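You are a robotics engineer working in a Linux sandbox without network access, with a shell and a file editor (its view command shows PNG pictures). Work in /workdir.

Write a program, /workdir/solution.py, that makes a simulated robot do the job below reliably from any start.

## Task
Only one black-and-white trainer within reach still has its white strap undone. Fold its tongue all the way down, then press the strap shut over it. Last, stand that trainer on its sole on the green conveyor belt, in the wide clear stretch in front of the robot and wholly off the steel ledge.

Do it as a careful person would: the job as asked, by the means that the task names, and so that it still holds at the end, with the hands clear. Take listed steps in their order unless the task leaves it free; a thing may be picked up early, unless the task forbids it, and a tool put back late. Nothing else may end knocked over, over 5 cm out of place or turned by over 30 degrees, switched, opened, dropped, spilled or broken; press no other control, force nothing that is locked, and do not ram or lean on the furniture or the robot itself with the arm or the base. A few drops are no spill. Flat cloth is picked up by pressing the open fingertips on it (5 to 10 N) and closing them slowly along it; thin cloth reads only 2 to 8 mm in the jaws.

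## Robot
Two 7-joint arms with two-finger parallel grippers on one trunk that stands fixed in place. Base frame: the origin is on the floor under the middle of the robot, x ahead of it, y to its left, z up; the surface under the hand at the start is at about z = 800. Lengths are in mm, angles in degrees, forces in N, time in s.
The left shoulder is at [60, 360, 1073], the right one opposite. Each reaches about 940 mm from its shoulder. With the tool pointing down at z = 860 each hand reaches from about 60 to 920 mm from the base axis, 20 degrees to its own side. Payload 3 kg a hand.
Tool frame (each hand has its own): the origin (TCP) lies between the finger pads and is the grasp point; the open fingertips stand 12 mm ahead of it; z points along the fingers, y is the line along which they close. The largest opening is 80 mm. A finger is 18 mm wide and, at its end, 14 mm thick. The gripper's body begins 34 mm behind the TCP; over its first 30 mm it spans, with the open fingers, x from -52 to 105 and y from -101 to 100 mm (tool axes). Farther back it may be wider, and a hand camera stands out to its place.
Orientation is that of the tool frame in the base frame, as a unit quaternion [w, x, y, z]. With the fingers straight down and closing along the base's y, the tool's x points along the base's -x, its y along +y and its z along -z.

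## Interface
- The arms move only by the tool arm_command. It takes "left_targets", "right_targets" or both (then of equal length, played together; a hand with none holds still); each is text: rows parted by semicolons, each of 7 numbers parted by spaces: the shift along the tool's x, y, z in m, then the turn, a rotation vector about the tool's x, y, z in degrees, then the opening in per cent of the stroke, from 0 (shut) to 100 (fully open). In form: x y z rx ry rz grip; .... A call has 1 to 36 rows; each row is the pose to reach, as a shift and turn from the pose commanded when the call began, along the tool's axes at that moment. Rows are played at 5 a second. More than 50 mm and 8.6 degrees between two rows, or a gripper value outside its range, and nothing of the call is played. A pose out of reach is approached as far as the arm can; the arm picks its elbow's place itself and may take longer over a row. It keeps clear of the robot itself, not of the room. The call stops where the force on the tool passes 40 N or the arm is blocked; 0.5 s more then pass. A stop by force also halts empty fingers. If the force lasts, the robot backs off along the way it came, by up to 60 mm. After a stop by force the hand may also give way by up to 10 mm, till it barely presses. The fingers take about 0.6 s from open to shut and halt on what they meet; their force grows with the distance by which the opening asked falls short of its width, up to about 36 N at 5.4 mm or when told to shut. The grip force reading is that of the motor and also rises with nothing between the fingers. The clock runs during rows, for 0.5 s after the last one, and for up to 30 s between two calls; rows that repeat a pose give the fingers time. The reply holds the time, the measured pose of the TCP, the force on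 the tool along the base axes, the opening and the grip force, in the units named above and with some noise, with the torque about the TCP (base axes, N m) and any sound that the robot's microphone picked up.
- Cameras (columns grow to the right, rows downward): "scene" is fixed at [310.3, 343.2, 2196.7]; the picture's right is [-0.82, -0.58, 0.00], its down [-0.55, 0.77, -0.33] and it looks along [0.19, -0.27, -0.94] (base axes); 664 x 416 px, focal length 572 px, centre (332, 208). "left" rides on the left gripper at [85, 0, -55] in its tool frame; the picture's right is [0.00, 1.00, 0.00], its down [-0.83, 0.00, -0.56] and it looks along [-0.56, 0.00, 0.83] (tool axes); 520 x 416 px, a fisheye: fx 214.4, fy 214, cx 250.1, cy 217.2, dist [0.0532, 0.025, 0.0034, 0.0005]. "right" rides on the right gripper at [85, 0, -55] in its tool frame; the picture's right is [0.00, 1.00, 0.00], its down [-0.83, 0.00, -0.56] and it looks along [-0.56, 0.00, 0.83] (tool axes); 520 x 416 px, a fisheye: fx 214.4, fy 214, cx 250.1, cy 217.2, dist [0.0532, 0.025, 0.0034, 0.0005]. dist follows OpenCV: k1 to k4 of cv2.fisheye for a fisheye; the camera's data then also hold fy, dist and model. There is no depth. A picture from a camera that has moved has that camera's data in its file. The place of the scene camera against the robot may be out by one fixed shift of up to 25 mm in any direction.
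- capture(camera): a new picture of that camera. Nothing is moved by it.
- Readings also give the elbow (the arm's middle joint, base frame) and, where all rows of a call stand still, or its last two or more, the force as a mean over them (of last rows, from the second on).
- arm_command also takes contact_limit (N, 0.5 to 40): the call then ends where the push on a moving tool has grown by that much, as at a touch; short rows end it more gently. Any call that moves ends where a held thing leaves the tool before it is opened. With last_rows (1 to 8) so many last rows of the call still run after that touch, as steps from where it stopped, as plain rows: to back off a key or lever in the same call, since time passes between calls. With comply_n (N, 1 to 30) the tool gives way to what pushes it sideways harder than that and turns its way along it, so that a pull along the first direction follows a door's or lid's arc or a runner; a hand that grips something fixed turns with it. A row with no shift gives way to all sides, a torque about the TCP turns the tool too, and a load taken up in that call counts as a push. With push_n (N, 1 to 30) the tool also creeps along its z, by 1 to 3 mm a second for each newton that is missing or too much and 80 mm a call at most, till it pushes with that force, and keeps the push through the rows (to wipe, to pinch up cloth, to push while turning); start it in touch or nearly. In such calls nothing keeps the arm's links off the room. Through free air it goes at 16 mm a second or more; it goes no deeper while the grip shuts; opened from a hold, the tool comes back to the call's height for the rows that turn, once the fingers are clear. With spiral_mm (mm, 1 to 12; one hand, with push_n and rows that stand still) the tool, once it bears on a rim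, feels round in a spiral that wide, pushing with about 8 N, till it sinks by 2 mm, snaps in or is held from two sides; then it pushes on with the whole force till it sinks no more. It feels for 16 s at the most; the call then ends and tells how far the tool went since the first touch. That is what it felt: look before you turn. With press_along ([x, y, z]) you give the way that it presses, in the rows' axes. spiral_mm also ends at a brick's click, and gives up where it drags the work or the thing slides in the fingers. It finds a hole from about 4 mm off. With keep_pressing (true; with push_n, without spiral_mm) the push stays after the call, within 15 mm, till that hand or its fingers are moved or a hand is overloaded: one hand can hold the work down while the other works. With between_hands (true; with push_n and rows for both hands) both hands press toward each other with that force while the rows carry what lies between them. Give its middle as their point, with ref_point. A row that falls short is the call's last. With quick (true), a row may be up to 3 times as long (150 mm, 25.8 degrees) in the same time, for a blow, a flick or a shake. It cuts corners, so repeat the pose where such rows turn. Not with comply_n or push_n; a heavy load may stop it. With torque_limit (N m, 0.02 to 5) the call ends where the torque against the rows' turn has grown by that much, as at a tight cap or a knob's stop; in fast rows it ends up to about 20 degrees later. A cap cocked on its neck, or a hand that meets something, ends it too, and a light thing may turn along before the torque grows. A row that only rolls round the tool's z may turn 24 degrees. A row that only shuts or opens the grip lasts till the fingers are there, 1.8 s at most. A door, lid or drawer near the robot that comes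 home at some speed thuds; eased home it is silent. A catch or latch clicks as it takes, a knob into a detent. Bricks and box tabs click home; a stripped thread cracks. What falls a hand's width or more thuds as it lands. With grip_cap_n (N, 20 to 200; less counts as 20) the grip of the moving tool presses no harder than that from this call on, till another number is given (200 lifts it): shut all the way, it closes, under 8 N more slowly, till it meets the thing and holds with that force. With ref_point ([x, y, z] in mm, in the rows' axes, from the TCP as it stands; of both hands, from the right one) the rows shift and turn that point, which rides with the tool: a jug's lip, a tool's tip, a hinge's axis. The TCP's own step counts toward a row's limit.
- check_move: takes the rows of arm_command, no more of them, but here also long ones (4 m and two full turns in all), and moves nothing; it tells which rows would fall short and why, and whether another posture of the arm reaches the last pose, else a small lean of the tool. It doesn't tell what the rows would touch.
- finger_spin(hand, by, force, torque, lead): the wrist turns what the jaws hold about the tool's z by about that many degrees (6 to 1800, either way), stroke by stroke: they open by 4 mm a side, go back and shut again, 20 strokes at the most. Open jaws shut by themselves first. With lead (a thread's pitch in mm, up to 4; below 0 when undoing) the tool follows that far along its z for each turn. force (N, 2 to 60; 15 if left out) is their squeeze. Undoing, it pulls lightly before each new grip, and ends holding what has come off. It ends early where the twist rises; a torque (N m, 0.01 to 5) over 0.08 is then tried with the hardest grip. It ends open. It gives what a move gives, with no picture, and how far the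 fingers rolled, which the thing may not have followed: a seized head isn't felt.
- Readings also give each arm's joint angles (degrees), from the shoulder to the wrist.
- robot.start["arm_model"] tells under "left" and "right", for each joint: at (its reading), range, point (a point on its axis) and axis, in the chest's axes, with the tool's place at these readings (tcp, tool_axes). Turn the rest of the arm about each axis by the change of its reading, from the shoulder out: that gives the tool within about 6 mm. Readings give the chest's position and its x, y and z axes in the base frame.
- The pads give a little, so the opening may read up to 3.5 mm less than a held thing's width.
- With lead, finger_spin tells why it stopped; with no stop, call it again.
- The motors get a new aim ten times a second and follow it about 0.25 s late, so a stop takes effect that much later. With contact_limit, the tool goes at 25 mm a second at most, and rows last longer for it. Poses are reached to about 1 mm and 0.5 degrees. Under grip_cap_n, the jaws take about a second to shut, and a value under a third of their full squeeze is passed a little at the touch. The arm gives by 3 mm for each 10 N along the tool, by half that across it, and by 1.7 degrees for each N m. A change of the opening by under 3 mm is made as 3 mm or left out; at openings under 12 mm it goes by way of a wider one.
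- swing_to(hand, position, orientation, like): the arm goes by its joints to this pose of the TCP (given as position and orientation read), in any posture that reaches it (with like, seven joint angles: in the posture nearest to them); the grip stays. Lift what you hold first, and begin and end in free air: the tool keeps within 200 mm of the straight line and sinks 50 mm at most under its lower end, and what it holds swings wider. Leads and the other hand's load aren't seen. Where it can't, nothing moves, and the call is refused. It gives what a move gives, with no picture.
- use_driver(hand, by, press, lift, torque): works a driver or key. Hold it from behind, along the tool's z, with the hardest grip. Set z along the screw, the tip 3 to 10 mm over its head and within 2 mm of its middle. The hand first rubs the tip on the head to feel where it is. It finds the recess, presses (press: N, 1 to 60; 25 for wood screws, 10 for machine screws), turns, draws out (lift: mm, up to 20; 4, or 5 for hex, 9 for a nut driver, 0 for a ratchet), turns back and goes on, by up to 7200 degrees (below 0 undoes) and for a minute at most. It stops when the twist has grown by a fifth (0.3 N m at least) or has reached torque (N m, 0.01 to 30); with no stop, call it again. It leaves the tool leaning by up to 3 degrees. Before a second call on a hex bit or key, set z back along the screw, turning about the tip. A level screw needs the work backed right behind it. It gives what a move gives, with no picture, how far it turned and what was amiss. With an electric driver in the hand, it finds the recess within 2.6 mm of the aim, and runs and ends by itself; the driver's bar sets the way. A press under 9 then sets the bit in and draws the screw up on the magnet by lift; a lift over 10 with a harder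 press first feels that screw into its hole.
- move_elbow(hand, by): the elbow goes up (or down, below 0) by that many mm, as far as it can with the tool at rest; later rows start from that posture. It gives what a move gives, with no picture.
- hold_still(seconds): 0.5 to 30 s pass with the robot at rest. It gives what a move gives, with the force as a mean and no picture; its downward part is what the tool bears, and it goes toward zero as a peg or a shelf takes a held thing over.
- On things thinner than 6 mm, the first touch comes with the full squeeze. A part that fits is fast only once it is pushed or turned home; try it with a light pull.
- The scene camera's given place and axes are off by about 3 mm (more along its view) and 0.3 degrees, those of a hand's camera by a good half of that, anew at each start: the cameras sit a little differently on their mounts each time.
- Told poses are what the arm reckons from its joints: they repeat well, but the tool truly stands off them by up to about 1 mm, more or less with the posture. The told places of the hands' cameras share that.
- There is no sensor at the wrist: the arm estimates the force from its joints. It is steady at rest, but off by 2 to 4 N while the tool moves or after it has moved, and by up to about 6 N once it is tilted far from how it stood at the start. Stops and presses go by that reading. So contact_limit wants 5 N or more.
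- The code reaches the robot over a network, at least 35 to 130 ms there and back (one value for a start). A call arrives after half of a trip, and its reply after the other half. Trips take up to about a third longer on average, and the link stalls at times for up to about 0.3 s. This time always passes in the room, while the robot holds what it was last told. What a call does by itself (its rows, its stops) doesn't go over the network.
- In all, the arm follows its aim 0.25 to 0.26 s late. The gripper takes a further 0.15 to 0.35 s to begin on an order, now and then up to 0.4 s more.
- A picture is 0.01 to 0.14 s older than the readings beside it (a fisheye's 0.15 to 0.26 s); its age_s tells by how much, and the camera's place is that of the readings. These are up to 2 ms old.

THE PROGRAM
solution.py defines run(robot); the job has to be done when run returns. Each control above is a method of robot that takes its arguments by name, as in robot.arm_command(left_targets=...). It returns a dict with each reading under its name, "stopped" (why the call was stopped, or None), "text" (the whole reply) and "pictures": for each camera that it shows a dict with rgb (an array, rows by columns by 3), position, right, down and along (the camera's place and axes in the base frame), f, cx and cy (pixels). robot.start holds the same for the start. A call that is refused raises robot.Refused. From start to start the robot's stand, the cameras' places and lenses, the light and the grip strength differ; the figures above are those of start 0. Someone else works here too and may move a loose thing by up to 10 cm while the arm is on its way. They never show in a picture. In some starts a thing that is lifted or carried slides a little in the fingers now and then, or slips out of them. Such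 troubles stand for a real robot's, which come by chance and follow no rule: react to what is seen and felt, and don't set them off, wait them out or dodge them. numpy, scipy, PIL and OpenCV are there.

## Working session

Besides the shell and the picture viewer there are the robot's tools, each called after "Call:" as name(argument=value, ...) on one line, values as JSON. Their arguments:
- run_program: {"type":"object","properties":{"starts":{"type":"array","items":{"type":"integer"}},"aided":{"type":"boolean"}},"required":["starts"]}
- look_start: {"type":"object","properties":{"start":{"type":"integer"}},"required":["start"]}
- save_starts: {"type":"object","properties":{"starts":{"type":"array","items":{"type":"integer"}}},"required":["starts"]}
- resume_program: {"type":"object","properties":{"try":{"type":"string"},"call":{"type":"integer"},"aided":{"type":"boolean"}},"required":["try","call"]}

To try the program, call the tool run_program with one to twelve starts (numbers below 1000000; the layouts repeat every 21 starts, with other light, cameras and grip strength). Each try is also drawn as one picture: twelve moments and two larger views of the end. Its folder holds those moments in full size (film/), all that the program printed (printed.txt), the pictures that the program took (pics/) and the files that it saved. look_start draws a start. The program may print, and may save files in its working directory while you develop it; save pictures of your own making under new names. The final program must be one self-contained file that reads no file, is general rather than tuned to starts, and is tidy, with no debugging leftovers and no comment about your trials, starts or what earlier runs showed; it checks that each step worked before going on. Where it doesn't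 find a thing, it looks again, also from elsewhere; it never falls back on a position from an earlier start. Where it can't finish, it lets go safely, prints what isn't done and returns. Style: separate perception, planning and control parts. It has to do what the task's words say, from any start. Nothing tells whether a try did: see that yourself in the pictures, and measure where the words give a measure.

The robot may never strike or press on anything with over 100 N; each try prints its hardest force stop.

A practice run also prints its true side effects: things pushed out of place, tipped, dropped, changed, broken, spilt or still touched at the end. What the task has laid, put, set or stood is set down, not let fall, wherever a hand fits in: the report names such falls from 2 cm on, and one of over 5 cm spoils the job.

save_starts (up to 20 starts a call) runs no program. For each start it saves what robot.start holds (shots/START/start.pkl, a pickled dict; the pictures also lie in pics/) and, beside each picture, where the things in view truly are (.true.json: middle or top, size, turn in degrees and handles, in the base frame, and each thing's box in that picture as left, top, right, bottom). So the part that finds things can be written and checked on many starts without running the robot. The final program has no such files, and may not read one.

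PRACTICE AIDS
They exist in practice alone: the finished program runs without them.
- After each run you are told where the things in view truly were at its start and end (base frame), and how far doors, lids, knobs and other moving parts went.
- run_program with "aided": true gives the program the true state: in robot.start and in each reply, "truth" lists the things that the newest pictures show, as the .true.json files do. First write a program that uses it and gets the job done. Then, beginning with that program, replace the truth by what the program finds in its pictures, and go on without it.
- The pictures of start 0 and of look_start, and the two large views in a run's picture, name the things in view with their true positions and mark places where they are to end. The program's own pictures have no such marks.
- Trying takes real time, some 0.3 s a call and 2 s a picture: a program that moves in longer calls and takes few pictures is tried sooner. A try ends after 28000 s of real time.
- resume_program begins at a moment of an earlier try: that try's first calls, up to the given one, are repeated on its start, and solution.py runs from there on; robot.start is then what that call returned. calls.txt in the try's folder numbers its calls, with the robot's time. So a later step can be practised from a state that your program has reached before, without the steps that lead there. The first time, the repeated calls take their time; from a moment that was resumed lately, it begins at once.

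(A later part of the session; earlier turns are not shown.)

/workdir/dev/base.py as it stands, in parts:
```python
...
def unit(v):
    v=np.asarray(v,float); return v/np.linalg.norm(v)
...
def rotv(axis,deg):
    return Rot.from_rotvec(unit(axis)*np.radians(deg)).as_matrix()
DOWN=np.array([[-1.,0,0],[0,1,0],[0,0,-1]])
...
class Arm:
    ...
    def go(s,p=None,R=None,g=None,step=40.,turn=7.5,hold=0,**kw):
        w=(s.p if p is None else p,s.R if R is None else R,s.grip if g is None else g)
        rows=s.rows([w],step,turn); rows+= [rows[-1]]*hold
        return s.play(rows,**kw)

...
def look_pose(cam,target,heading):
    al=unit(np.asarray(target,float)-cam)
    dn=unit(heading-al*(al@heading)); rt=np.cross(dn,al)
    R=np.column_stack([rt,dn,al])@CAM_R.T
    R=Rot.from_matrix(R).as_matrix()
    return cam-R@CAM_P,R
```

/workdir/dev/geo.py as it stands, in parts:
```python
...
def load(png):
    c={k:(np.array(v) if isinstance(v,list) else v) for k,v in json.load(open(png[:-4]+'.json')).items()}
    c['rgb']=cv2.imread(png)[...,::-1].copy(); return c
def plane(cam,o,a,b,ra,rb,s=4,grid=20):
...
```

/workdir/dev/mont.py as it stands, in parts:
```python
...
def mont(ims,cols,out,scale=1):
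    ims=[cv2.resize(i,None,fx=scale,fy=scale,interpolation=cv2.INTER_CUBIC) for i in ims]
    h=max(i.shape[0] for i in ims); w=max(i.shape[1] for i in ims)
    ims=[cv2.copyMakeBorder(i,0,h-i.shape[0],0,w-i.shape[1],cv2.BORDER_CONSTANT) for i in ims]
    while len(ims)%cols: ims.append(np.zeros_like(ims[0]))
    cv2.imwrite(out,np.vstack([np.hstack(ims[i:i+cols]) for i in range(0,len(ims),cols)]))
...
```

Call:
run_program(starts=[0], aided=true)

```text
start 0: the program ran to its end; ended at 16 s after 10 calls; force stops 0; side effects: none; picture: runs/004_start0/film.png
truly, at the start (base frame, mm): shoe tongue middle [510.0, 39.0, 898.0], turned to 35.0 degrees (shut 0.0, open 75.0); hook-and-loop strap middle [484.0, -2.0, 891.0], turned to 60.0 degrees (shut 0.0, open 88.0); medium black-and-white left trainer middle [502.0, 42.0, 853.0], turned -115.0 degrees; conveyor belt top [850.0, 80.0, 800.0], turned -90.0 degrees; outer side of the collar middle [662.0, 326.0, 874.0], turned to -0.0 degrees (shut 0.0, open 28.0); shoe tongue middle [691.0, 357.0, 882.0], turned to -0.0 degrees (shut 0.0, open 75.0); inner side of the collar middle [657.0, 384.0, 874.0], turned to -0.0 degrees (shut 0.0, open 28.0); hook-and-loop strap middle [697.0, 376.0, 887.0], turned to -0.0 degrees (shut 0.0, open 88.0); inner side of the collar middle [649.0, 414.0, 874.0], turned to -0.0 degrees (shut 0.0, open 28.0); hook-and-loop strap middle [687.0, 430.0, 887.0], turned to -0.0 degrees (shut 0.0, open 88.0); strap end middle [492.0, 15.0, 946.0], turned to 48.0 degrees (shut 0.0, open 70.0); strap end middle [701.0, 326.0, 873.0], turned to -0.0 degrees (shut 0.0, open 70.0); shoe tongue middle [677.0, 447.0, 882.0], turned to -0.0 degrees (shut 0.0, open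 75.0); outer side of the collar middle [642.0, 472.0, 874.0], turned to -0.0 degrees (shut 0.0, open 28.0); large shoe form middle [457.0, 409.0, 883.0], turned -86.0 degrees; strap end middle [681.0, 480.0, 873.0], turned to -0.0 degrees (shut 0.0, open 70.0)
truly, at the end (base frame, mm): shoe tongue middle [510.0, 39.0, 898.0], turned to 35.0 degrees (shut 0.0, open 75.0); hook-and-loop strap middle [484.0, -2.0, 891.0], turned to 60.0 degrees (shut 0.0, open 88.0); medium black-and-white left trainer middle [502.0, 42.0, 853.0], turned -115.0 degrees; conveyor belt top [850.0, 80.0, 800.0], turned -90.0 degrees; strap end middle [492.0, 15.0, 946.0], turned to 48.0 degrees (shut 0.0, open 70.0); inner side of the collar middle [691.0, -178.0, 872.0], turned to -0.0 degrees (shut 0.0, open 28.0); hook-and-loop strap middle [729.0, -188.0, 885.0], turned to -0.0 degrees (shut 0.0, open 88.0); inner side of the collar middle [458.0, 31.0, 872.0], turned to -0.0 degrees (shut 0.0, open 28.0); shoe tongue middle [721.0, -206.0, 880.0], turned to -0.0 degrees (shut 0.0, open 75.0); outer side of the collar middle [482.0, 83.0, 872.0], turned to -0.0 degrees (shut 0.0, open 28.0); outer side of the collar middle [692.0, -234.0, 872.0], turned to -0.0 degrees (shut 0.0, open 28.0); strap end middle [729.0, -237.0, 871.0], turned to -0.0 degrees (shut 0.0, open 70.0); outer side of the collar middle [662.0, 326.0, 874.0], turned to -0.0 degrees (shut 0.0, open 28.0); medium black-and-white right trainer middle [726.0, -205.0, 853.0], turned -90.0 degrees; small shoe form middle [446.0, -226.0, 845.0], turned -84.0 degrees; medium shoe form middle [478.0, 260.0, 855.0], turned -67.0 degrees
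truly, parts that move: shoe tongue turns from 0 (shut) to 75 (open) degrees: 35 at the start, 35 to 35 on the way, 35 at the end; hook-and-loop strap turns from 0 (shut) to 88 (open) degrees: 60 at the start, 60 to 60 on the way, 60 at the end; outer side of the collar turns from 0 (shut) to 28 (open) degrees: -0 at the start, -0 to -0 on the way, -0 at the end; shoe tongue turns from 0 (shut) to 75 (open) degrees: -0 at the start, -0 to -0 on the way, -0 at the end; inner side of the collar turns from 0 (shut) to 28 (open) degrees: -0 at the start, -0 to -0 on the way, -0 at the end; hook-and-loop strap turns from 0 (shut) to 88 (open) degrees: -0 at the start, -0 to -0 on the way, -0 at the end; inner side of the collar turns from 0 (shut) to 28 (open) degrees: -0 at the start, -0 to -0 on the way, -0 at the end; hook-and-loop strap turns from 0 (shut) to 88 (open) degrees: -0 at the start, -0 to -0 on the way, -0 at the end
t=3.3 right p=[ 600.1  -59.7 1149.9] err=[ 0.1  0.3 -0.1] F=[0.4 1.  0.2] open=0.0 gf=28.1 stop=None pics=[]
     ["right joints allow a turn about the tool's z of: [180.0, -150.0]"]
t=6.3 left p=[ 599.9  400.  1149.4] err=[-0.1  0.  -0.6] F=[ 2.1 -0.7 -1. ] open=79.9 gf=0.1 stop=None pics=[]
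     ["left joints allow a turn about the tool's z of: [110.0, -210.0]"]
t=8.4 left p=[ 600.3  158.7 1204.4] err=[ 0.3 -0.1  0.2] F=[-0.2 -1.4 -1.5] open=79.9 gf=0.0 stop=None pics=[]
     ["left joints allow a turn about the tool's z of: [110.0, -210.0]"]
shot 0 [ 600.  159. 1204.]
t=10.6 right p=[ 600.   -59.7 1149.9] err=[ 0.   0.3 -0.1] F=[0.3 1.4 0.7] open=79.6 gf=0.0 stop=None pics=[]
     ["right joints allow a turn about the tool's z of: [180.0, -150.0]"]
t=11.6 left p=[ 600.3  158.7 1204.5] err=[ 0.3 -0.1  0.3] F=[-0.2 -1.3 -1.5] open=79.9 gf=0.1 stop=None pics=[]
     ["left joints allow a turn about the tool's z of: [110.0, -210.0]"]
shot 1 [ 600.  159. 1204.]
t=15.0 right p=[ 600.   -60.1 1150. ] err=[ 0.  -0.1  0. ] F=[-0.2 -0.5 -1. ] open=0.0 gf=27.5 stop=None pics=[]
     ["right joints allow a turn about the tool's z of: [90.0, -240.0]"]
t=15.9 left p=[ 600.3  158.7 1204.5] err=[ 0.3 -0.1  0.3] F=[-0.1 -1.  -1. ] open=79.9 gf=0.1 stop=None pics=[]
     ["left joints allow a turn about the tool's z of: [110.0, -210.0]"]
shot 2 [ 600.  159. 1204.]
```

View /workdir/tmp/a.png

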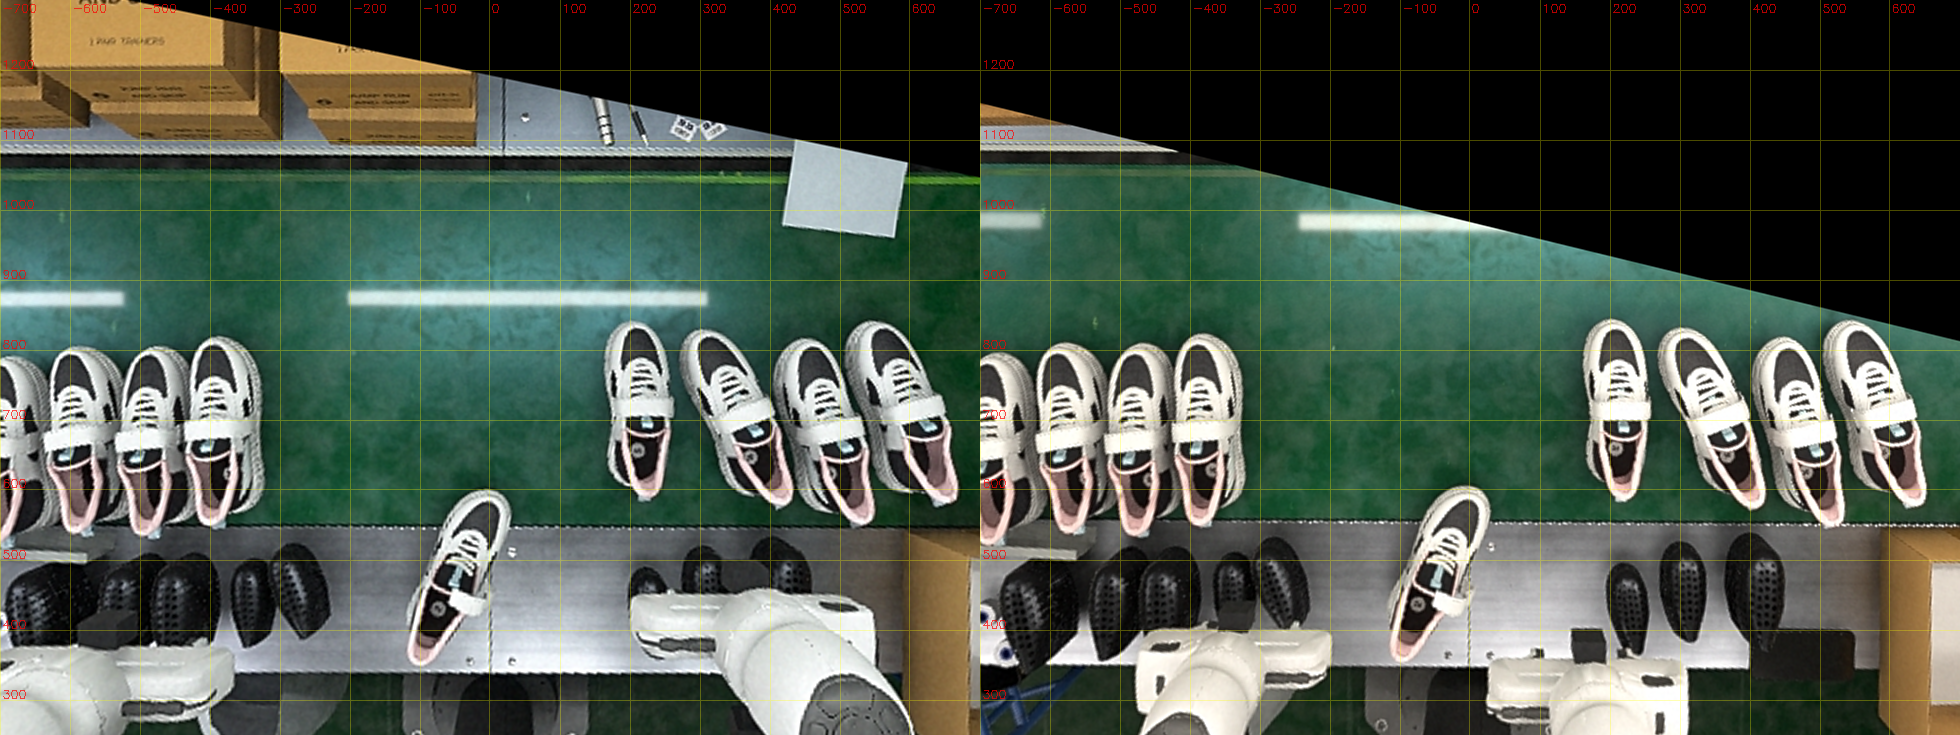

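```bash
cd /workdir; cat > tmp/v.py <<'E'
import sys; sys.path.insert(0,'dev')
from geo import *; from mont import mont
S=pickle.load(open('runs/004_start0/shots.pkl','rb'))
ims=[]
for k,(c,p,R) in enumerate(S):
    ims.append(plane(c,p,R[:,1] if k<2 else R[:,0],-R[:,2],(-120,120),(-30,170),2.7,10))
mont(ims,3,'tmp/a.png')
E
python3 tmp/v.py
```

```text
(no output)
```

View /workdir/tmp/a.png

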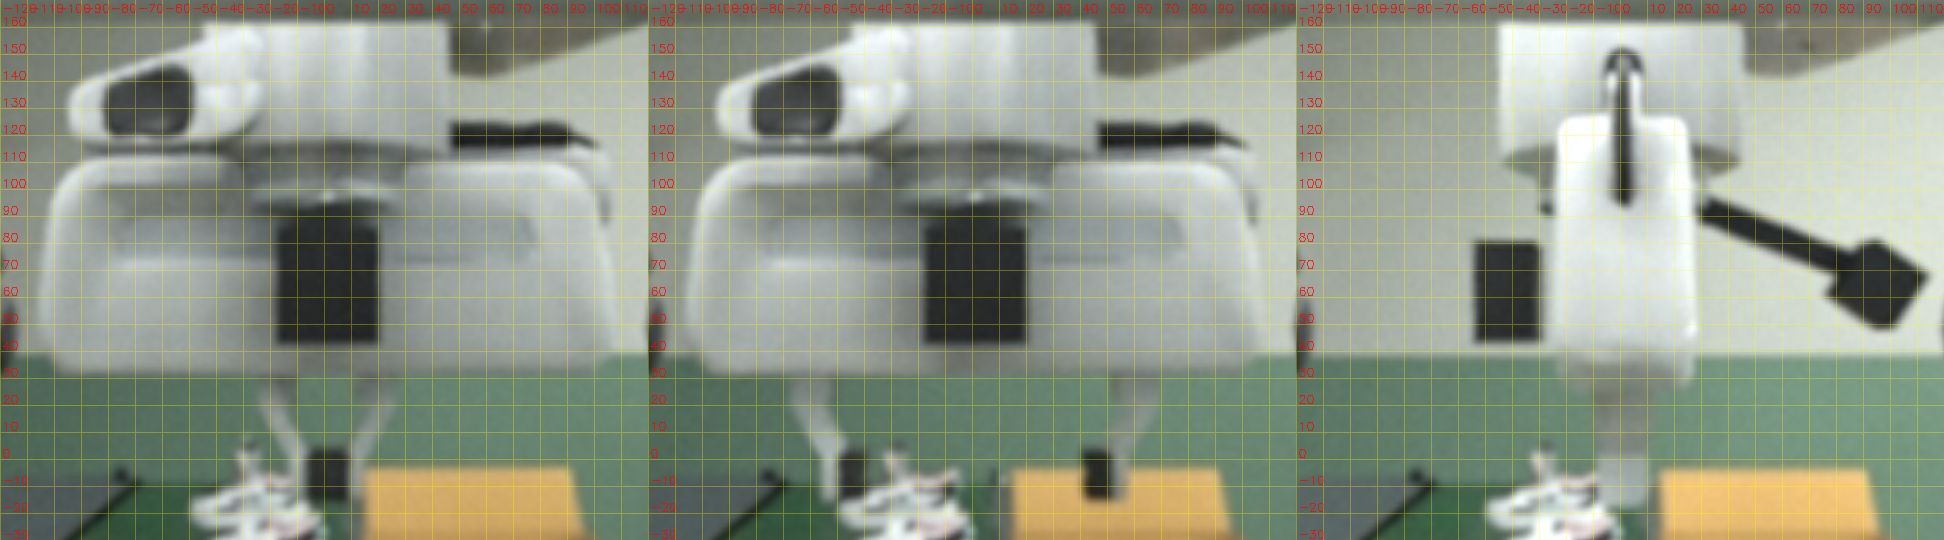

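```bash
cd /workdir; cat >> dev/base.py <<'E'

def log(a,r):
    extra=[l for l in r['text'].split('\n') if not l.startswith(('clock','left_','right_','chest','left joints','right joints','truth'))]
    print(f"t={r['clock']:.1f} {a.side[0]} p={np.round(a.mp,1)} err={np.round(a.mp-a.p,1)} F={a.force} open={a.opening} gf={r[a.side+'_grasp_force']} stop={r['stopped']}",extra or '')
def truth(r,near):
    out=[]
    for t in r.get('truth',[]) or []:
        c=t.get('centre')
        if c and np.hypot(c[0]-near[0],c[1]-near[1])<110 and 'form' not in t['name']:
            out.append(f"{t['name'][-13:]}:"+(f"{t['now']}" if 'now' in t else f"{c} yaw {t['yaw']} tilt {t['tilt']}"))
    print('     T',' | '.join(out))
def true_shoe(r):
    t=[t for t in r['truth'] if t['name']=='medium black-and-white left trainer']
    t=min(t,key=lambda t:t['centre'][0]); return t['centre'],t['yaw']+90
class Shoe:
    def __init__(s,c,deg):
        s.o=np.array([c[0],c[1],800.]); s.R=rotv([0,0,1],deg); s.u,s.v,s.z=s.R.T
    def at(s,u,v,z): return s.o+s.R@np.array([u,v,z],float)
    def loc(s,p): return np.round(s.R.T@(p-s.o),1)
E
cat > dev/t1.py <<'E'
def run(robot):
    L=Arm(robot,'left',log); A=Arm(robot,'right',log)
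    S=Shoe(*true_shoe(robot.start))
    def look(cam='right'):
        r=robot.capture(camera=cam); truth(r,S.o)
    p,R=look_pose(S.at(260,160,200),S.at(0,0,100),unit(-S.u-S.v))
    L.go([500,400,1150])
    R=S.R@rotv([1,0,0],-25)@rotv([0,0,1],90)@DOWN
    tcp=lambda u,v,z:S.at(u,v,z)-12*R[:,2]
    A.go(tcp(45,50,230),R,0)
    A.go(tcp(45,10,124),R,0)
    look()
    for ang in (75,62,52,42,35,30,27,24,21):
        a=np.radians(ang); r=56
        A.go(tcp(31-r*np.cos(a)+12.5,10,68+r*np.sin(a)),step=6,hold=2)
        print(ang,S.loc(A.mp+12*R[:,2])); look()
    A.go(A.p-R[:,2]*30); look()
    A.go(A.p-R[:,2]*100); look()
    robot.hold_still(seconds=5); look()
E
cat dev/base.py dev/t1.py > solution.py
```

```text
(no output)
```

Call:
run_program(starts=[0], aided=true)

```text
start 0: the program ran to its end; ended at 25 s after 28 calls; force stops 0; side effects: none; picture: runs/005_start0/film.png
truly, at the start (base frame, mm): shoe tongue middle [510.0, 39.0, 898.0], turned to 35.0 degrees (shut 0.0, open 75.0); hook-and-loop strap middle [484.0, -2.0, 891.0], turned to 60.0 degrees (shut 0.0, open 88.0); medium black-and-white left trainer middle [502.0, 42.0, 853.0], turned -115.0 degrees; conveyor belt top [850.0, 80.0, 800.0], turned -90.0 degrees; outer side of the collar middle [662.0, 326.0, 874.0], turned to -0.0 degrees (shut 0.0, open 28.0); shoe tongue middle [691.0, 357.0, 882.0], turned to -0.0 degrees (shut 0.0, open 75.0); inner side of the collar middle [657.0, 384.0, 874.0], turned to -0.0 degrees (shut 0.0, open 28.0); hook-and-loop strap middle [697.0, 376.0, 887.0], turned to -0.0 degrees (shut 0.0, open 88.0); inner side of the collar middle [649.0, 414.0, 874.0], turned to -0.0 degrees (shut 0.0, open 28.0); hook-and-loop strap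 middle [687.0, 430.0, 887.0], turned to -0.0 degrees (shut 0.0, open 88.0); strap end middle [492.0, 15.0, 946.0], turned to 48.0 degrees (shut 0.0, open 70.0); strap end middle [701.0, 326.0, 873.0], turned to -0.0 degrees (shut 0.0, open 70.0); shoe tongue middle [677.0, 447.0, 882.0], turned to -0.0 degrees (shut 0.0, open 75.0); outer side of the collar middle [642.0, 472.0, 874.0], turned to -0.0 degrees (shut 0.0, open 28.0); large shoe form middle [457.0, 409.0, 883.0], turned -86.0 degrees; strap end middle [681.0, 480.0, 873.0], turned to -0.0 degrees (shut 0.0, open 70.0)
truly, at the end (base frame, mm): shoe tongue middle [493.0, 47.0, 880.0], turned to -0.0 degrees (shut 0.0, open 75.0); hook-and-loop strap middle [479.0, 0.0, 891.0], turned to 60.0 degrees (shut 0.0, open 88.0); medium black-and-white left trainer middle [497.0, 45.0, 853.0], turned -115.0 degrees; conveyor belt top [850.0, 80.0, 800.0], turned -90.0 degrees; strap end middle [488.0, 18.0, 946.0], turned to 48.0 degrees (shut 0.0, open 70.0); outer side of the collar middle [477.0, 86.0, 872.0], turned to -0.0 degrees (shut 0.0, open 28.0); inner side of the collar middle [454.0, 34.0, 872.0], turned to -0.0 degrees (shut 0.0, open 28.0); medium shoe form middle [478.0, 260.0, 855.0], turned -67.0 degrees; medium shoe form middle [478.0, 260.0, 848.0], turned -67.0 degrees; medium shoe form middle [478.0, 260.0, 841.0], turned -67.0 degrees; medium shoe form middle [478.0, 260.0, 834.0], turned -67.0 degrees; medium shoe form middle [478.0, 260.0, 827.0], turned -67.0 degrees; medium shoe form middle [478.0, 260.0, 820.0], turned -67.0 degrees; large shoe form middle [457.0, 409.0, 883.0], turned -86.0 degrees; medium shoe form middle [460.0, 475.0, 891.0], turned -89.0 degrees; large shoe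 form middle [457.0, 409.0, 875.0], turned -86.0 degrees
truly, parts that move: shoe tongue turns from 0 (shut) to 75 (open) degrees: 35 at the start, 35 to 35 on the way, 35 at the end; hook-and-loop strap turns from 0 (shut) to 88 (open) degrees: 60 at the start, 60 to 60 on the way, 60 at the end; outer side of the collar turns from 0 (shut) to 28 (open) degrees: -0 at the start, -0 to -0 on the way, -0 at the end; shoe tongue turns from 0 (shut) to 75 (open) degrees: -0 at the start, -0 to -0 on the way, -0 at the end; inner side of the collar turns from 0 (shut) to 28 (open) degrees: -0 at the start, -0 to -0 on the way, -0 at the end; hook-and-loop strap turns from 0 (shut) to 88 (open) degrees: -0 at the start, -0 to -0 on the way, -0 at the end; inner side of the collar turns from 0 (shut) to 28 (open) degrees: -0 at the start, -0 to -0 on the way, -0 at the end; hook-and-loop strap turns from 0 (shut) to 88 (open) degrees: -0 at the start, -0 to -0 on the way, -0 at the end
  T shoe tongue:18.3 | nd-loop strap:60.0 |  left trainer:[501.0, 42.0, 853.0] yaw -115.0 tilt 0 | strap end:48.0 | of the collar:-0.0 | of the collar:-0.0
t=11.2 r p=[510.1  55.1 916.2] err=[ 0.   0.2 -0.1] F=[ 0.  -0.7  1.2] open=0.0 gf=27.8 stop=None 
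42 [  1.8  10.2 105.3]
     T shoe tongue:8.8 | nd-loop strap:60.0 |  left trainer:[501.0, 42.0, 853.0] yaw -115.0 tilt 0 | strap end:48.0 | of the collar:-0.0 | of the collar:-0.0
t=12.6 r p=[506.2  56.9 911. ] err=[-0.   0.2  0. ] F=[ 0.9 -0.5  1.4] open=0.0 gf=27.9 stop=None 
35 [ -2.5  10.2 100.1]
     T shoe tongue:1.8 | nd-loop strap:60.0 |  left trainer:[501.0, 42.0, 853.0] yaw -115.0 tilt 0 | of the collar:-0.0 | strap end:48.0 | of the collar:-0.0
t=13.9 r p=[505.1  57.4 908.2] err=[ 1.3 -0.4  1.3] F=[ 2.1 -2.4  3.6] open=0.0 gf=27.9 stop=None 
30 [-3.7 10.2 97.3]
     T shoe tongue:-0.0 | nd-loop strap:60.0 |  left trainer:[501.0, 42.0, 853.0] yaw -115.0 tilt 0 | of the collar:-0.0 | strap end:48.0 | of the collar:-0.0
t=15.2 r p=[504.6  57.9 906.5] err=[ 2.  -0.5  2.2] F=[ 2.4 -2.4  6.2] open=0.0 gf=28.3 stop=None 
27 [-4.4 10.4 95.6]
     T shoe tongue:-0.0 | nd-loop strap:60.0 |  left trainer:[501.0, 42.0, 853.0] yaw -115.0 tilt 0 | of the collar:-0.0 | strap end:48.0 | of the collar:-0.0
t=16.3 r p=[503.6  58.2 905.1] err=[ 2.2 -0.7  3.4] F=[ 3.3 -2.7  6.8] open=0.0 gf=27.5 stop=None 
24 [-5.4 10.3 94.2]
     T shoe tongue:-0.0 | nd-loop strap:60.0 |  left trainer:[500.0, 43.0, 853.0] yaw -115.0 tilt 0 | of the collar:-0.0 | strap end:48.0 | of the collar:-0.0
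t=17.5 r p=[502.8  58.9 903.6] err=[ 2.4 -0.5  4.7] F=[ 4.7 -3.4  8.7] open=0.0 gf=27.5 stop=None 
21 [-6.4 10.6 92.7]
     T shoe tongue:-0.0 | nd-loop strap:60.0 |  left trainer:[499.0, 43.0, 853.0] yaw -115.0 tilt 0 | of the collar:-0.0 | strap end:48.0 | of the collar:-0.0
t=18.3 r p=[505.5  70.7 926.1] err=[-0.3 -0.2 -0. ] F=[0.6 0.2 0.2] open=0.0 gf=28.5 stop=None 
     T shoe tongue:-0.0 | nd-loop strap:60.0 |  left trainer:[497.0, 45.0, 853.0] yaw -115.0 tilt 0 | strap end:48.0 | of the collar:-0.0 | of the collar:-0.0
t=19.5 r p=[ 523.   109.9 1017.7] err=[-0.6  0.7  0.9] F=[1.2 0.  0.8] open=0.0 gf=27.5 stop=None 
     T shoe tongue:-0.0 | nd-loop strap:60.0 |  left trainer:[497.0, 45.0, 853.0] yaw -115.0 tilt 0 | strap end:48.0 | of the collar:-0.0 | of the collar:-0.0
     T shoe tongue:-0.0 | nd-loop strap:60.0 |  left trainer:[497.0, 45.0, 853.0] yaw -115.0 tilt 0 | strap end:48.0 | of the collar:-0.0 | of the collar:-0.0
```

```bash
cd /workdir; head -20 runs/005_start0/printed.txt; ls runs/005_start0/pics | tr '\n' ' '; cat runs/005_start0/calls.txt | tail -5
```

```text
t=1.3 l p=[ 499.9  400.4 1149.3] err=[-0.1  0.4 -0.7] F=[ 1.8  0.1 -2.6] open=79.9 gf=0.1 stop=None 
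t=4.0 r p=[ 565.8   72.7 1041.1] err=[-0.3 -0.2  0.2] F=[ 2.6 -2.5  1.2] open=0.0 gf=27.7 stop=None 
t=5.3 r p=[549.5  36.4 935.3] err=[ 0.3 -0.2  0.4] F=[ 0.9 -0.6 -1.7] open=0.0 gf=27.8 stop=None 
     T shoe tongue:35.0 | nd-loop strap:60.0 |  left trainer:[502.0, 42.0, 853.0] yaw -115.0 tilt 0 | strap end:48.0 | of the collar:-0.0 | of the collar:-0.0
t=6.9 r p=[534.5  43.  932.9] err=[-0.2 -0.4 -0.1] F=[1.7 1.5 0.5] open=0.0 gf=28.0 stop=None 
75 [ 29.    9.6 122. ]
     T shoe tongue:35.0 | nd-loop strap:60.0 |  left trainer:[502.0, 42.0, 853.0] yaw -115.0 tilt 0 | strap end:48.0 | of the collar:-0.0 | of the collar:-0.0
t=8.4 r p=[523.5  48.2 928.6] err=[-0.5 -0.2  0.3] F=[0.4 2.  0.9] open=0.0 gf=27.8 stop=None 
62 [ 16.9   9.6 117.7]
     T shoe tongue:27.7 | nd-loop strap:60.0 |  left trainer:[502.0, 42.0, 853.0] yaw -115.0 tilt 0 | strap end:48.0 | of the collar:-0.0 | of the collar:-0.0
t=9.8 r p=[516.7  51.7 923. ] err=[ 0.2 -0.1 -0. ] F=[0.4 0.6 1. ] open=0.0 gf=28.2 stop=None 
52 [  9.2   9.9 112.1]
     T shoe tongue:18.3 | nd-loop strap:60.0 |  left trainer:[501.0, 42.0, 853.0] yaw -115.0 tilt 0 | strap end:48.0 | of the collar:-0.0 | of the collar:-0.0
t=11.2 r p=[510.1  55.1 916.2] err=[ 0.   0.2 -0.1] F=[ 0.  -0.7  1.2] open=0.0 gf=27.8 stop=None 
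42 [  1.8  10.2 105.3]
     T shoe tongue:8.8 | nd-loop strap:60.0 |  left trainer:[501.0, 42.0, 853.0] yaw -115.0 tilt 0 | strap end:48.0 | of the collar:-0.0 | of the collar:-0.0
t=12.6 r p=[506.2  56.9 911. ] err=[-0.   0.2  0. ] F=[ 0.9 -0.5  1.4] open=0.0 gf=27.9 stop=None 
35 [ -2.5  10.2 100.1]
     T shoe tongue:1.8 | nd-loop strap:60.0 |  left trainer:[501.0, 42.0, 853.0] yaw -115.0 tilt 0 | of the collar:-0.0 | strap end:48.0 | of the collar:-0.0
t=13.9 r p=[505.1  57.4 908.2] err=[ 1.3 -0.4  1.3] F=[ 2.1 -2.4  3.6] open=0.0 gf=27.9 stop=None 
000_left.json 000_left.png 000_right.json 000_right.png 000_scene.json 000_scene.png 005_right.json 005_right.png 007_right.json 007_right.png 009_right.json 009_right.png 011_right.json 011_right.png 014_right.json 014_right.png 016_right.json 016_right.png 018_right.json 018_right.png 020_right.json 020_right.png 023_right.json 023_right.png 025_right.json 025_right.png 027_right.json 027_right.png 029_right.json 029_right.png 032_right.json 032_right.png 24 18.4 s capture
25 19.5 s arm_command
26 19.6 s capture
27 25.1 s hold_still
28 25.1 s capture
```

View /workdir/runs/005_start0/film.png

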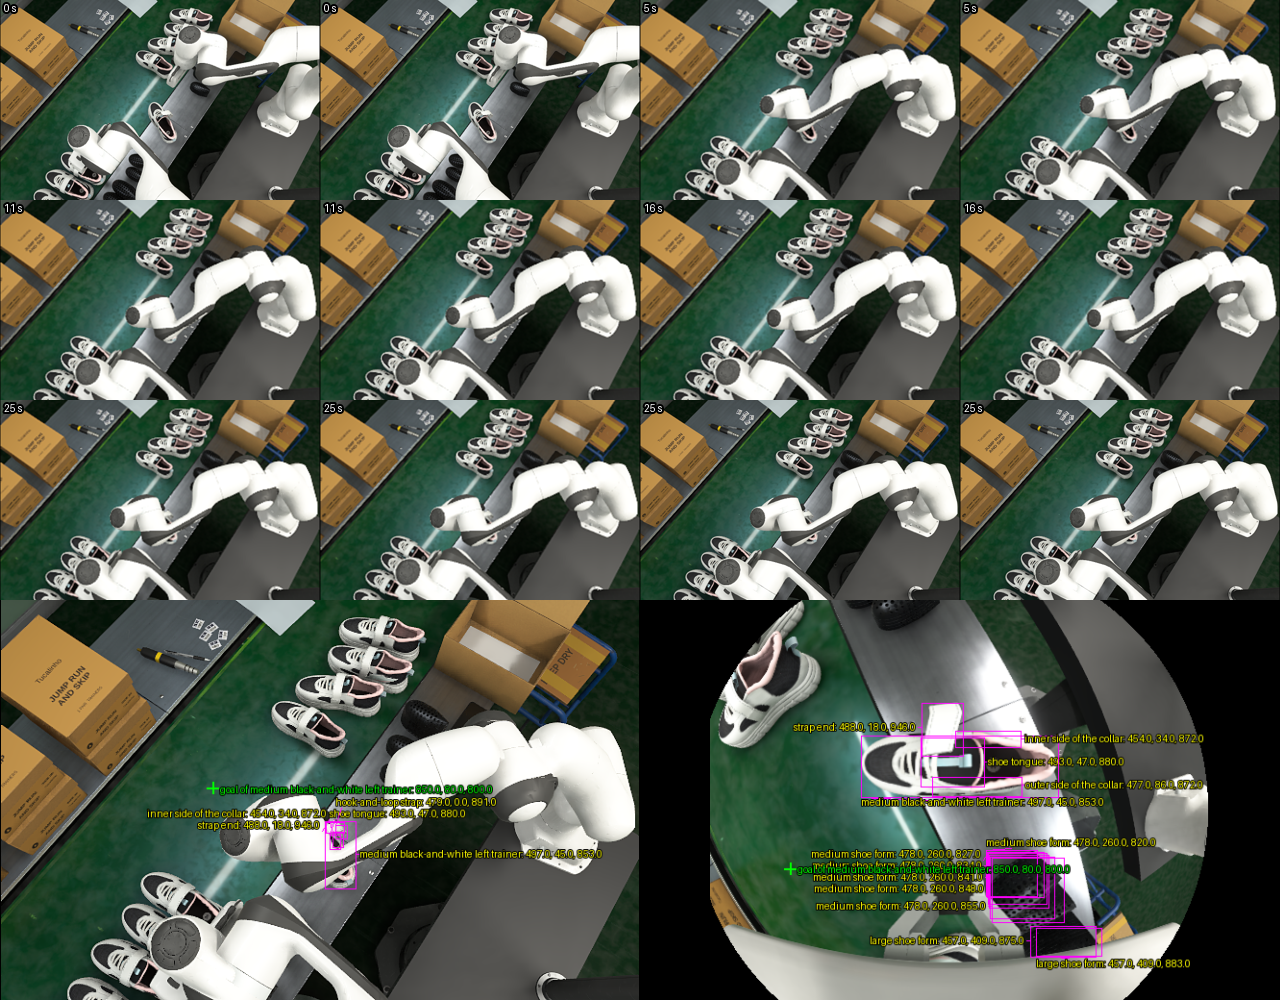

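```bash
cd /workdir; cat > dev/t2.py <<'E'
def run(robot):
    L=Arm(robot,'left',log); A=Arm(robot,'right',log)
    r=robot.capture(camera='right')
    S=Shoe(*true_shoe(r))
    def look(cam='right'):
        r=robot.capture(camera=cam); truth(r,S.o)
    R=S.R@rotv([1,0,0],15)@rotv([0,0,1],90)@DOWN
    tcp=lambda u,v,z:S.at(u,v,z)-12*R[:,2]
    A.go(tcp(2,-80,210),R,0)
    A.go(tcp(2,-72,112),R,0)
    look()
    for ang in (100,85,70,58,48,42,38,34,30):
        a=np.radians(ang); r=50
        A.go(tcp(2,-38.5+r*np.cos(a)-9,62+r*np.sin(a)),step=6,hold=2)
        print(ang,S.loc(A.mp+12*R[:,2])); look()
    A.go(A.p+[0,0,35]); look()
    robot.hold_still(seconds=2); look()
    R=S.R@rotv([1,0,0],-15)@rotv([0,0,1],90)@DOWN
    A.go(tcp(2,60,125),R); look()
    for ang in (10,-5,-20,-30,-38,-44,-50,-56):
        a=np.radians(ang); r=46
        A.go(tcp(2,8+r*np.cos(a)+9,92+r*np.sin(a)),step=6,hold=2)
        print(ang,S.loc(A.mp+12*R[:,2])); look()
    A.go(A.p+S.v*15); look()
    A.go(A.p-R[:,2]*120); look()
    robot.hold_still(seconds=5); look()
E
cat dev/base.py dev/t2.py > solution.py
```

```text
(no output)
```

Call:
resume_program(try="runs/005_start0", call=26, aided=true)

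```text
start 0: the program ran to its end; ended at 59 s after 50 calls; force stops 0; side effects: none; picture: runs/006_start0/film.png
truly, at the start (base frame, mm): shoe tongue middle [510.0, 39.0, 898.0], turned to 35.0 degrees (shut 0.0, open 75.0); hook-and-loop strap middle [484.0, -2.0, 891.0], turned to 60.0 degrees (shut 0.0, open 88.0); medium black-and-white left trainer middle [502.0, 42.0, 853.0], turned -115.0 degrees; conveyor belt top [850.0, 80.0, 800.0], turned -90.0 degrees; outer side of the collar middle [662.0, 326.0, 874.0], turned to -0.0 degrees (shut 0.0, open 28.0); shoe tongue middle [691.0, 357.0, 882.0], turned to -0.0 degrees (shut 0.0, open 75.0); inner side of the collar middle [657.0, 384.0, 874.0], turned to -0.0 degrees (shut 0.0, open 28.0); hook-and-loop strap middle [697.0, 376.0, 887.0], turned to -0.0 degrees (shut 0.0, open 88.0); inner side of the collar middle [649.0, 414.0, 874.0], turned to -0.0 degrees (shut 0.0, open 28.0); hook-and-loop strap middle [687.0, 430.0, 887.0], turned to -0.0 degrees (shut 0.0, open 88.0); strap end middle [492.0, 15.0, 946.0], turned to 48.0 degrees (shut 0.0, open 70.0); strap end middle [701.0, 326.0, 873.0], turned to -0.0 degrees (shut 0.0, open 70.0); shoe tongue middle [677.0, 447.0, 882.0], turned to -0.0 degrees (shut 0.0, open 75.0); outer side of the collar middle [642.0, 472.0, 874.0], turned to -0.0 degrees (shut 0.0, open 28.0); large shoe form middle [457.0, 409.0, 883.0], turned -86.0 degrees; strap end middle [681.0, 480.0, 873.0], turned to -0.0 degrees (shut 0.0, open 70.0)
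truly, at the end (base frame, mm): shoe tongue middle [490.0, 39.0, 880.0], turned to -0.0 degrees (shut 0.0, open 75.0); hook-and-loop strap middle [489.0, 20.0, 885.0], turned to -0.0 degrees (shut 0.0, open 88.0); medium black-and-white left trainer middle [494.0, 37.0, 853.0], turned -115.0 degrees; conveyor belt top [850.0, 80.0, 800.0], turned -90.0 degrees; strap end middle [510.0, 65.0, 871.0], turned to -0.0 degrees (shut 0.0, open 70.0); outer side of the collar middle [475.0, 78.0, 872.0], turned to -0.0 degrees (shut 0.0, open 28.0); inner side of the collar middle [451.0, 26.0, 872.0], turned to -0.0 degrees (shut 0.0, open 28.0); medium shoe form middle [478.0, 260.0, 855.0], turned -67.0 degrees; medium shoe form middle [478.0, 260.0, 848.0], turned -67.0 degrees; medium shoe form middle [478.0, 260.0, 841.0], turned -67.0 degrees; medium shoe form middle [478.0, 260.0, 834.0], turned -67.0 degrees; medium shoe form middle [478.0, 260.0, 827.0], turned -67.0 degrees; medium shoe form middle [478.0, 260.0, 820.0], turned -67.0 degrees; small shoe form middle [459.0, 325.0, 838.0], turned -84.0 degrees; outer side of the collar middle [662.0, 326.0, 874.0], turned to -0.0 degrees (shut 0.0, open 28.0); small shoe form middle [459.0, 325.0, 831.0], turned -84.0 degrees
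truly, parts that move: shoe tongue turns from 0 (shut) to 75 (open) degrees: 35 at the start, 35 to 35 on the way, 35 at the end; hook-and-loop strap turns from 0 (shut) to 88 (open) degrees: 60 at the start, 60 to 60 on the way, 60 at the end; outer side of the collar turns from 0 (shut) to 28 (open) degrees: -0 at the start, -0 to -0 on the way, -0 at the end; shoe tongue turns from 0 (shut) to 75 (open) degrees: -0 at the start, -0 to -0 on the way, -0 at the end; inner side of the collar turns from 0 (shut) to 28 (open) degrees: -0 at the start, -0 to -0 on the way, -0 at the end; hook-and-loop strap turns from 0 (shut) to 88 (open) degrees: -0 at the start, -0 to -0 on the way, -0 at the end; inner side of the collar turns from 0 (shut) to 28 (open) degrees: -0 at the start, -0 to -0 on the way, -0 at the end; hook-and-loop strap turns from 0 (shut) to 88 (open) degrees: -0 at the start, -0 to -0 on the way, -0 at the end
.7]
     T shoe tongue:-0.0 | nd-loop strap:-0.0 |  left trainer:[498.0, 47.0, 853.0] yaw -115.0 tilt 0 | strap end:-0.0 | of the collar:-0.0 | of the collar:-0.0
t=45.0 r p=[525.8 101.  887.6] err=[ 0.2 -0.6 -0.3] F=[0.6 1.2 1. ] open=0.0 gf=27.5 stop=None 
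-20 [ 2.4 59.8 76. ]
     T shoe tongue:-0.0 | nd-loop strap:-0.0 |  left trainer:[498.0, 47.0, 853.0] yaw -115.0 tilt 0 | strap end:-0.0 | of the collar:-0.0 | of the collar:-0.0
t=46.4 r p=[524.9  97.9 879.8] err=[ 0.8 -0.6 -0.8] F=[-0.4  0.8 -0.4] open=0.0 gf=28.2 stop=None 
-30 [ 2.9 56.6 68.2]
     T shoe tongue:-0.0 | nd-loop strap:-0.0 |  left trainer:[498.0, 47.0, 853.0] yaw -115.0 tilt 0 | strap end:-0.0 | of the collar:-0.0 | of the collar:-0.0
t=47.8 r p=[523.4  94.6 874.5] err=[ 0.8 -0.6 -0.8] F=[-0.1  0.5  0.1] open=0.0 gf=28.1 stop=None 
-38 [ 3.  53.  62.9]
     T shoe tongue:-0.0 | nd-loop strap:-0.0 |  left trainer:[498.0, 47.0, 853.0] yaw -115.0 tilt 0 | strap end:-0.0 | of the collar:-0.0 | of the collar:-0.0
t=49.0 r p=[522.   92.3 872.8] err=[ 0.7 -0.1  1.2] F=[1.7 2.5 3.1] open=0.0 gf=27.7 stop=None 
-44 [ 2.7 50.3 61.2]
     T shoe tongue:-0.0 | nd-loop strap:-0.0 |  left trainer:[497.0, 46.0, 853.0] yaw -115.0 tilt 0 | strap end:-0.0 | of the collar:-0.0 | of the collar:-0.0
t=50.3 r p=[520.4  87.7 867.5] err=[ 0.6 -1.5 -0.9] F=[1.5 0.3 1.3] open=0.0 gf=28.1 stop=None 
-50 [ 3.2 45.5 55.9]
     T shoe tongue:-0.0 | nd-loop strap:-0.0 |  left trainer:[495.0, 40.0, 853.0] yaw -115.0 tilt 0 | strap end:-0.0 | of the collar:-0.0 | of the collar:-0.0
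t=51.5 r p=[518.7  85.3 865.3] err=[ 0.5 -0.4 -0.2] F=[2.  1.1 0.4] open=0.0 gf=27.8 stop=None 
-56 [ 2.6 42.6 53.7]
     T shoe tongue:-0.0 | nd-loop strap:-0.0 |  left trainer:[494.0, 37.0, 853.0] yaw -115.0 tilt 0 | strap end:-0.0 | of the collar:-0.0 | of the collar:-0.0
t=52.3 r p=[524.8  98.3 865. ] err=[ 0.3 -1.  -0.5] F=[-0.3  0.1  0.2] open=0.0 gf=27.5 stop=None 
     T shoe tongue:-0.0 | nd-loop strap:-0.0 |  left trainer:[494.0, 37.0, 853.0] yaw -115.0 tilt 0 | strap end:-0.0 | of the collar:-0.0 | of the collar:-0.0
t=53.6 r p=[538.4 127.  981.1] err=[ 0.8 -0.4 -0.3] F=[-1.   0.4 -0.1] open=0.0 gf=27.8 stop=None 
     T shoe tongue:-0.0 | nd-loop strap:-0.0 |  left trainer:[494.0, 37.0, 853.0] yaw -115.0 tilt 0 | strap end:-0.0 | of the collar:-0.0 | of the collar:-0.0
     T shoe tongue:-0.0 | nd-loop strap:-0.0 |  left trainer:[494.0, 37.0, 853.0] yaw -115.0 tilt 0 | strap end:-0.0 | of the collar:-0.0 | of the collar:-0.0
```

```bash
cd /workdir; cat runs/006*/printed.txt | sed 's/| of the collar:-0.0//g'
```

```text
t=21.4 r p=[ 464.4  -31.9 1020.7] err=[ 0.7 -0.7 -0.9] F=[ 0.3  0.7 -1.9] open=0.0 gf=28.2 stop=None 
t=22.5 r p=[467.4 -24.3 923.1] err=[ 0.3 -0.4 -0.5] F=[0.9 1.6 1.2] open=0.0 gf=28.5 stop=None 
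     T shoe tongue:-0.0 | nd-loop strap:60.0 |  left trainer:[497.0, 45.0, 853.0] yaw -115.0 tilt 0 | strap end:48.0  
t=24.1 r p=[474.5 -10.  922.6] err=[ 0.7 -0.4 -0.2] F=[-0.6 -1.2  0.8] open=0.0 gf=28.0 stop=None 
100 [  2.9 -56.3 111. ]
     T shoe tongue:-0.0 | nd-loop strap:60.0 |  left trainer:[497.0, 45.0, 853.0] yaw -115.0 tilt 0 | strap end:48.0  
t=25.7 r p=[479.8   1.5 923. ] err=[ 0.5 -0.7 -0.4] F=[-0.1 -1.8  0.7] open=0.0 gf=28.0 stop=None 
85 [  2.8 -43.6 111.4]
     T shoe tongue:-0.0 | nd-loop strap:46.9 |  left trainer:[497.0, 45.0, 853.0] yaw -115.0 tilt 0 | strap end:37.5  
t=27.3 r p=[485.3  13.  919.9] err=[ 0.6 -0.8 -0.7] F=[-1.9 -1.4 -0.8] open=0.0 gf=28.1 stop=None 
70 [  2.9 -30.8 108.3]
     T shoe tongue:-0.0 | nd-loop strap:32.0 |  left trainer:[497.0, 45.0, 853.0] yaw -115.0 tilt 0 | strap end:25.6  
t=28.7 r p=[489.3  21.6 915.4] err=[ 0.7 -0.7 -0.6] F=[ 1.1 -0.1  0.1] open=0.0 gf=27.7 stop=None 
58 [  2.9 -21.4 103.8]
     T shoe tongue:-0.0 | nd-loop strap:19.9 |  left trainer:[497.0, 45.0, 853.0] yaw -115.0 tilt 0 | strap end:15.9  
t=30.1 r p=[491.9  27.5 910.1] err=[ 0.3 -1.1 -0.6] F=[ 0.2 -0.3  0.3] open=0.0 gf=27.8 stop=None 
48 [  2.8 -14.9  98.5]
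     T shoe tongue:-0.0 | nd-loop strap:8.8 |  left trainer:[497.0, 45.0, 853.0] yaw -115.0 tilt 0  | strap end:7.1 
t=31.3 r p=[493.9  31.  906.8] err=[ 0.8 -1.  -0.2] F=[-0.6 -1.5  0.8] open=0.0 gf=28.2 stop=None 
42 [  3.1 -10.9  95.2]
     T shoe tongue:-0.0 | nd-loop strap:-0.0 |  left trainer:[497.0, 45.0, 853.0] yaw -115.0 tilt 0  | strap end:-0.0 
t=32.5 r p=[494.6  32.9 905.2] err=[ 0.5 -1.1  0.8] F=[-1.  -2.8  4.7] open=0.0 gf=28.2 stop=None 
38 [ 2.9 -8.9 93.6]
     T shoe tongue:-0.0 | nd-loop strap:-0.0 |  left trainer:[497.0, 45.0, 853.0] yaw -115.0 tilt 0  | strap end:-0.0 
t=33.7 r p=[495.6  34.4 904.8] err=[ 0.7 -1.5  3.2] F=[-3.4 -3.   9.6] open=0.0 gf=27.8 stop=None 
34 [ 3.2 -7.1 93.2]
     T shoe tongue:-0.0 | nd-loop strap:-0.0 |  left trainer:[498.0, 46.0, 853.0] yaw -115.0 tilt 0  | strap end:-0.0 
t=34.9 r p=[496.   35.4 904.8] err=[ 0.3 -2.1  6.2] F=[-6.3 -7.2 15.9] open=0.0 gf=27.4 stop=None 
30 [ 3.2 -6.  93.2]
     T shoe tongue:-0.0 | nd-loop strap:-0.0 |  left trainer:[498.0, 47.0, 853.0] yaw -115.0 tilt 0  | strap end:-0.0 
t=35.6 r p=[496.4  37.4 932.9] err=[ 0.7 -0.1 -0.7] F=[ 0.8 -0.6 -1.2] open=0.0 gf=27.9 stop=None 
     T shoe tongue:-0.0 | nd-loop strap:-0.0 |  left trainer:[498.0, 47.0, 853.0] yaw -115.0 tilt 0  | strap end:-0.0 
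     T shoe tongue:-0.0 | nd-loop strap:-0.0 |  left trainer:[498.0, 47.0, 853.0] yaw -115.0 tilt 0  | strap end:-0.0 
t=39.8 r p=[525.7 101.  935.9] err=[ 0.2 -0.3 -0.7] F=[ 0.7  0.6 -0.8] open=0.0 gf=28.0 stop=None 
     T shoe tongue:-0.0 | nd-loop strap:-0.0 |  left trainer:[498.0, 47.0, 853.0] yaw -115.0 tilt 0 | strap end:-0.0  
t=41.8 r p=[526.6 103.1 910.9] err=[ 0.1 -0.3 -0.7] F=[ 1.3  1.1 -0.1] open=0.0 gf=28.3 stop=None 
10 [ 2.3 62.1 99.3]
     T shoe tongue:-0.0 | nd-loop strap:-0.0 |  left trainer:[498.0, 47.0, 853.0] yaw -115.0 tilt 0 | strap end:-0.0  
t=43.4 r p=[527.4 103.7 899.3] err=[ 0.7 -0.2 -0.3] F=[0.7 1.5 1.6] open=0.0 gf=28.1 stop=None 
-5 [ 2.7 62.9 87.7]
     T shoe tongue:-0.0 | nd-loop strap:-0.0 |  left trainer:[498.0, 47.0, 853.0] yaw -115.0 tilt 0 | strap end:-0.0  
t=45.0 r p=[525.8 101.  887.6] err=[ 0.2 -0.6 -0.3] F=[0.6 1.2 1. ] open=0.0 gf=27.5 stop=None 
-20 [ 2.4 59.8 76. ]
     T shoe tongue:-0.0 | nd-loop strap:-0.0 |  left trainer:[498.0, 47.0, 853.0] yaw -115.0 tilt 0 | strap end:-0.0  
t=46.4 r p=[524.9  97.9 879.8] err=[ 0.8 -0.6 -0.8] F=[-0.4  0.8 -0.4] open=0.0 gf=28.2 stop=None 
-30 [ 2.9 56.6 68.2]
     T shoe tongue:-0.0 | nd-loop strap:-0.0 |  left trainer:[498.0, 47.0, 853.0] yaw -115.0 tilt 0 | strap end:-0.0  
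t=47.8 r p=[523.4  94.6 874.5] err=[ 0.8 -0.6 -0.8] F=[-0.1  0.5  0.1] open=0.0 gf=28.1 stop=None 
-38 [ 3.  53.  62.9]
     T shoe tongue:-0.0 | nd-loop strap:-0.0 |  left trainer:[498.0, 47.0, 853.0] yaw -115.0 tilt 0 | strap end:-0.0  
t=49.0 r p=[522.   92.3 872.8] err=[ 0.7 -0.1  1.2] F=[1.7 2.5 3.1] open=0.0 gf=27.7 stop=None 
-44 [ 2.7 50.3 61.2]
     T shoe tongue:-0.0 | nd-loop strap:-0.0 |  left trainer:[497.0, 46.0, 853.0] yaw -115.0 tilt 0 | strap end:-0.0  
t=50.3 r p=[520.4  87.7 867.5] err=[ 0.6 -1.5 -0.9] F=[1.5 0.3 1.3] open=0.0 gf=28.1 stop=None 
-50 [ 3.2 45.5 55.9]
     T shoe tongue:-0.0 | nd-loop strap:-0.0 |  left trainer:[495.0, 40.0, 853.0] yaw -115.0 tilt 0 | strap end:-0.0  
t=51.5 r p=[518.7  85.3 865.3] err=[ 0.5 -0.4 -0.2] F=[2.  1.1 0.4] open=0.0 gf=27.8 stop=None 
-56 [ 2.6 42.6 53.7]
     T shoe tongue:-0.0 | nd-loop strap:-0.0 |  left trainer:[494.0, 37.0, 853.0] yaw -115.0 tilt 0 | strap end:-0.0  
t=52.3 r p=[524.8  98.3 865. ] err=[ 0.3 -1.  -0.5] F=[-0.3  0.1  0.2] open=0.0 gf=27.5 stop=None 
     T shoe tongue:-0.0 | nd-loop strap:-0.0 |  left trainer:[494.0, 37.0, 853.0] yaw -115.0 tilt 0 | strap end:-0.0  
t=53.6 r p=[538.4 127.  981.1] err=[ 0.8 -0.4 -0.3] F=[-1.   0.4 -0.1] open=0.0 gf=27.8 stop=None 
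     T shoe tongue:-0.0 | nd-loop strap:-0.0 |  left trainer:[494.0, 37.0, 853.0] yaw -115.0 tilt 0 | strap end:-0.0  
     T shoe tongue:-0.0 | nd-loop strap:-0.0 |  left trainer:[494.0, 37.0, 853.0] yaw -115.0 tilt 0 | strap end:-0.0  
```

```bash
cd /workdir; tail -2 runs/006_start0/calls.txt; cat > dev/t3.py <<'E'
def run(robot):
    L=Arm(robot,'left',log); A=Arm(robot,'right',log)
    def look(cam='right'):
        r=robot.capture(camera=cam); truth(r,S.o); return Shoe(*true_shoe(r))
    L.go([450,480,1150])
    r=robot.capture(camera='right'); S=Shoe(*true_shoe(r))
    A.go(S.at(-25,0,200),S.R@DOWN,100)
    for u,z in ((-24,72),(-45,72),(-65,72),(2,70)):
        S=look()
        A.go(S.at(u,0,130),S.R@DOWN,100)
        A.go(S.at(u,0,z),step=10,contact_limit=8); print(u,z,S.loc(A.mp))
        A.go(g=0,hold=3); look()
        f0=robot.hold_still(seconds=1)
        A.go(A.p+[0,0,15],step=4); look()
        f=robot.hold_still(seconds=3); print(f0['right_contact_force'],f['right_contact_force'],f0['right_torque'],f['right_torque'],f['right_opening']); look()
        A.go(A.p-[0,0,15],step=4)
        A.go(g=100,hold=3)
        A.go(S.at(u,0,200))
    look()
E
cat dev/base.py dev/t3.py > solution.py
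```

```text
75 59.2 s hold_still
76 59.4 s capture
```

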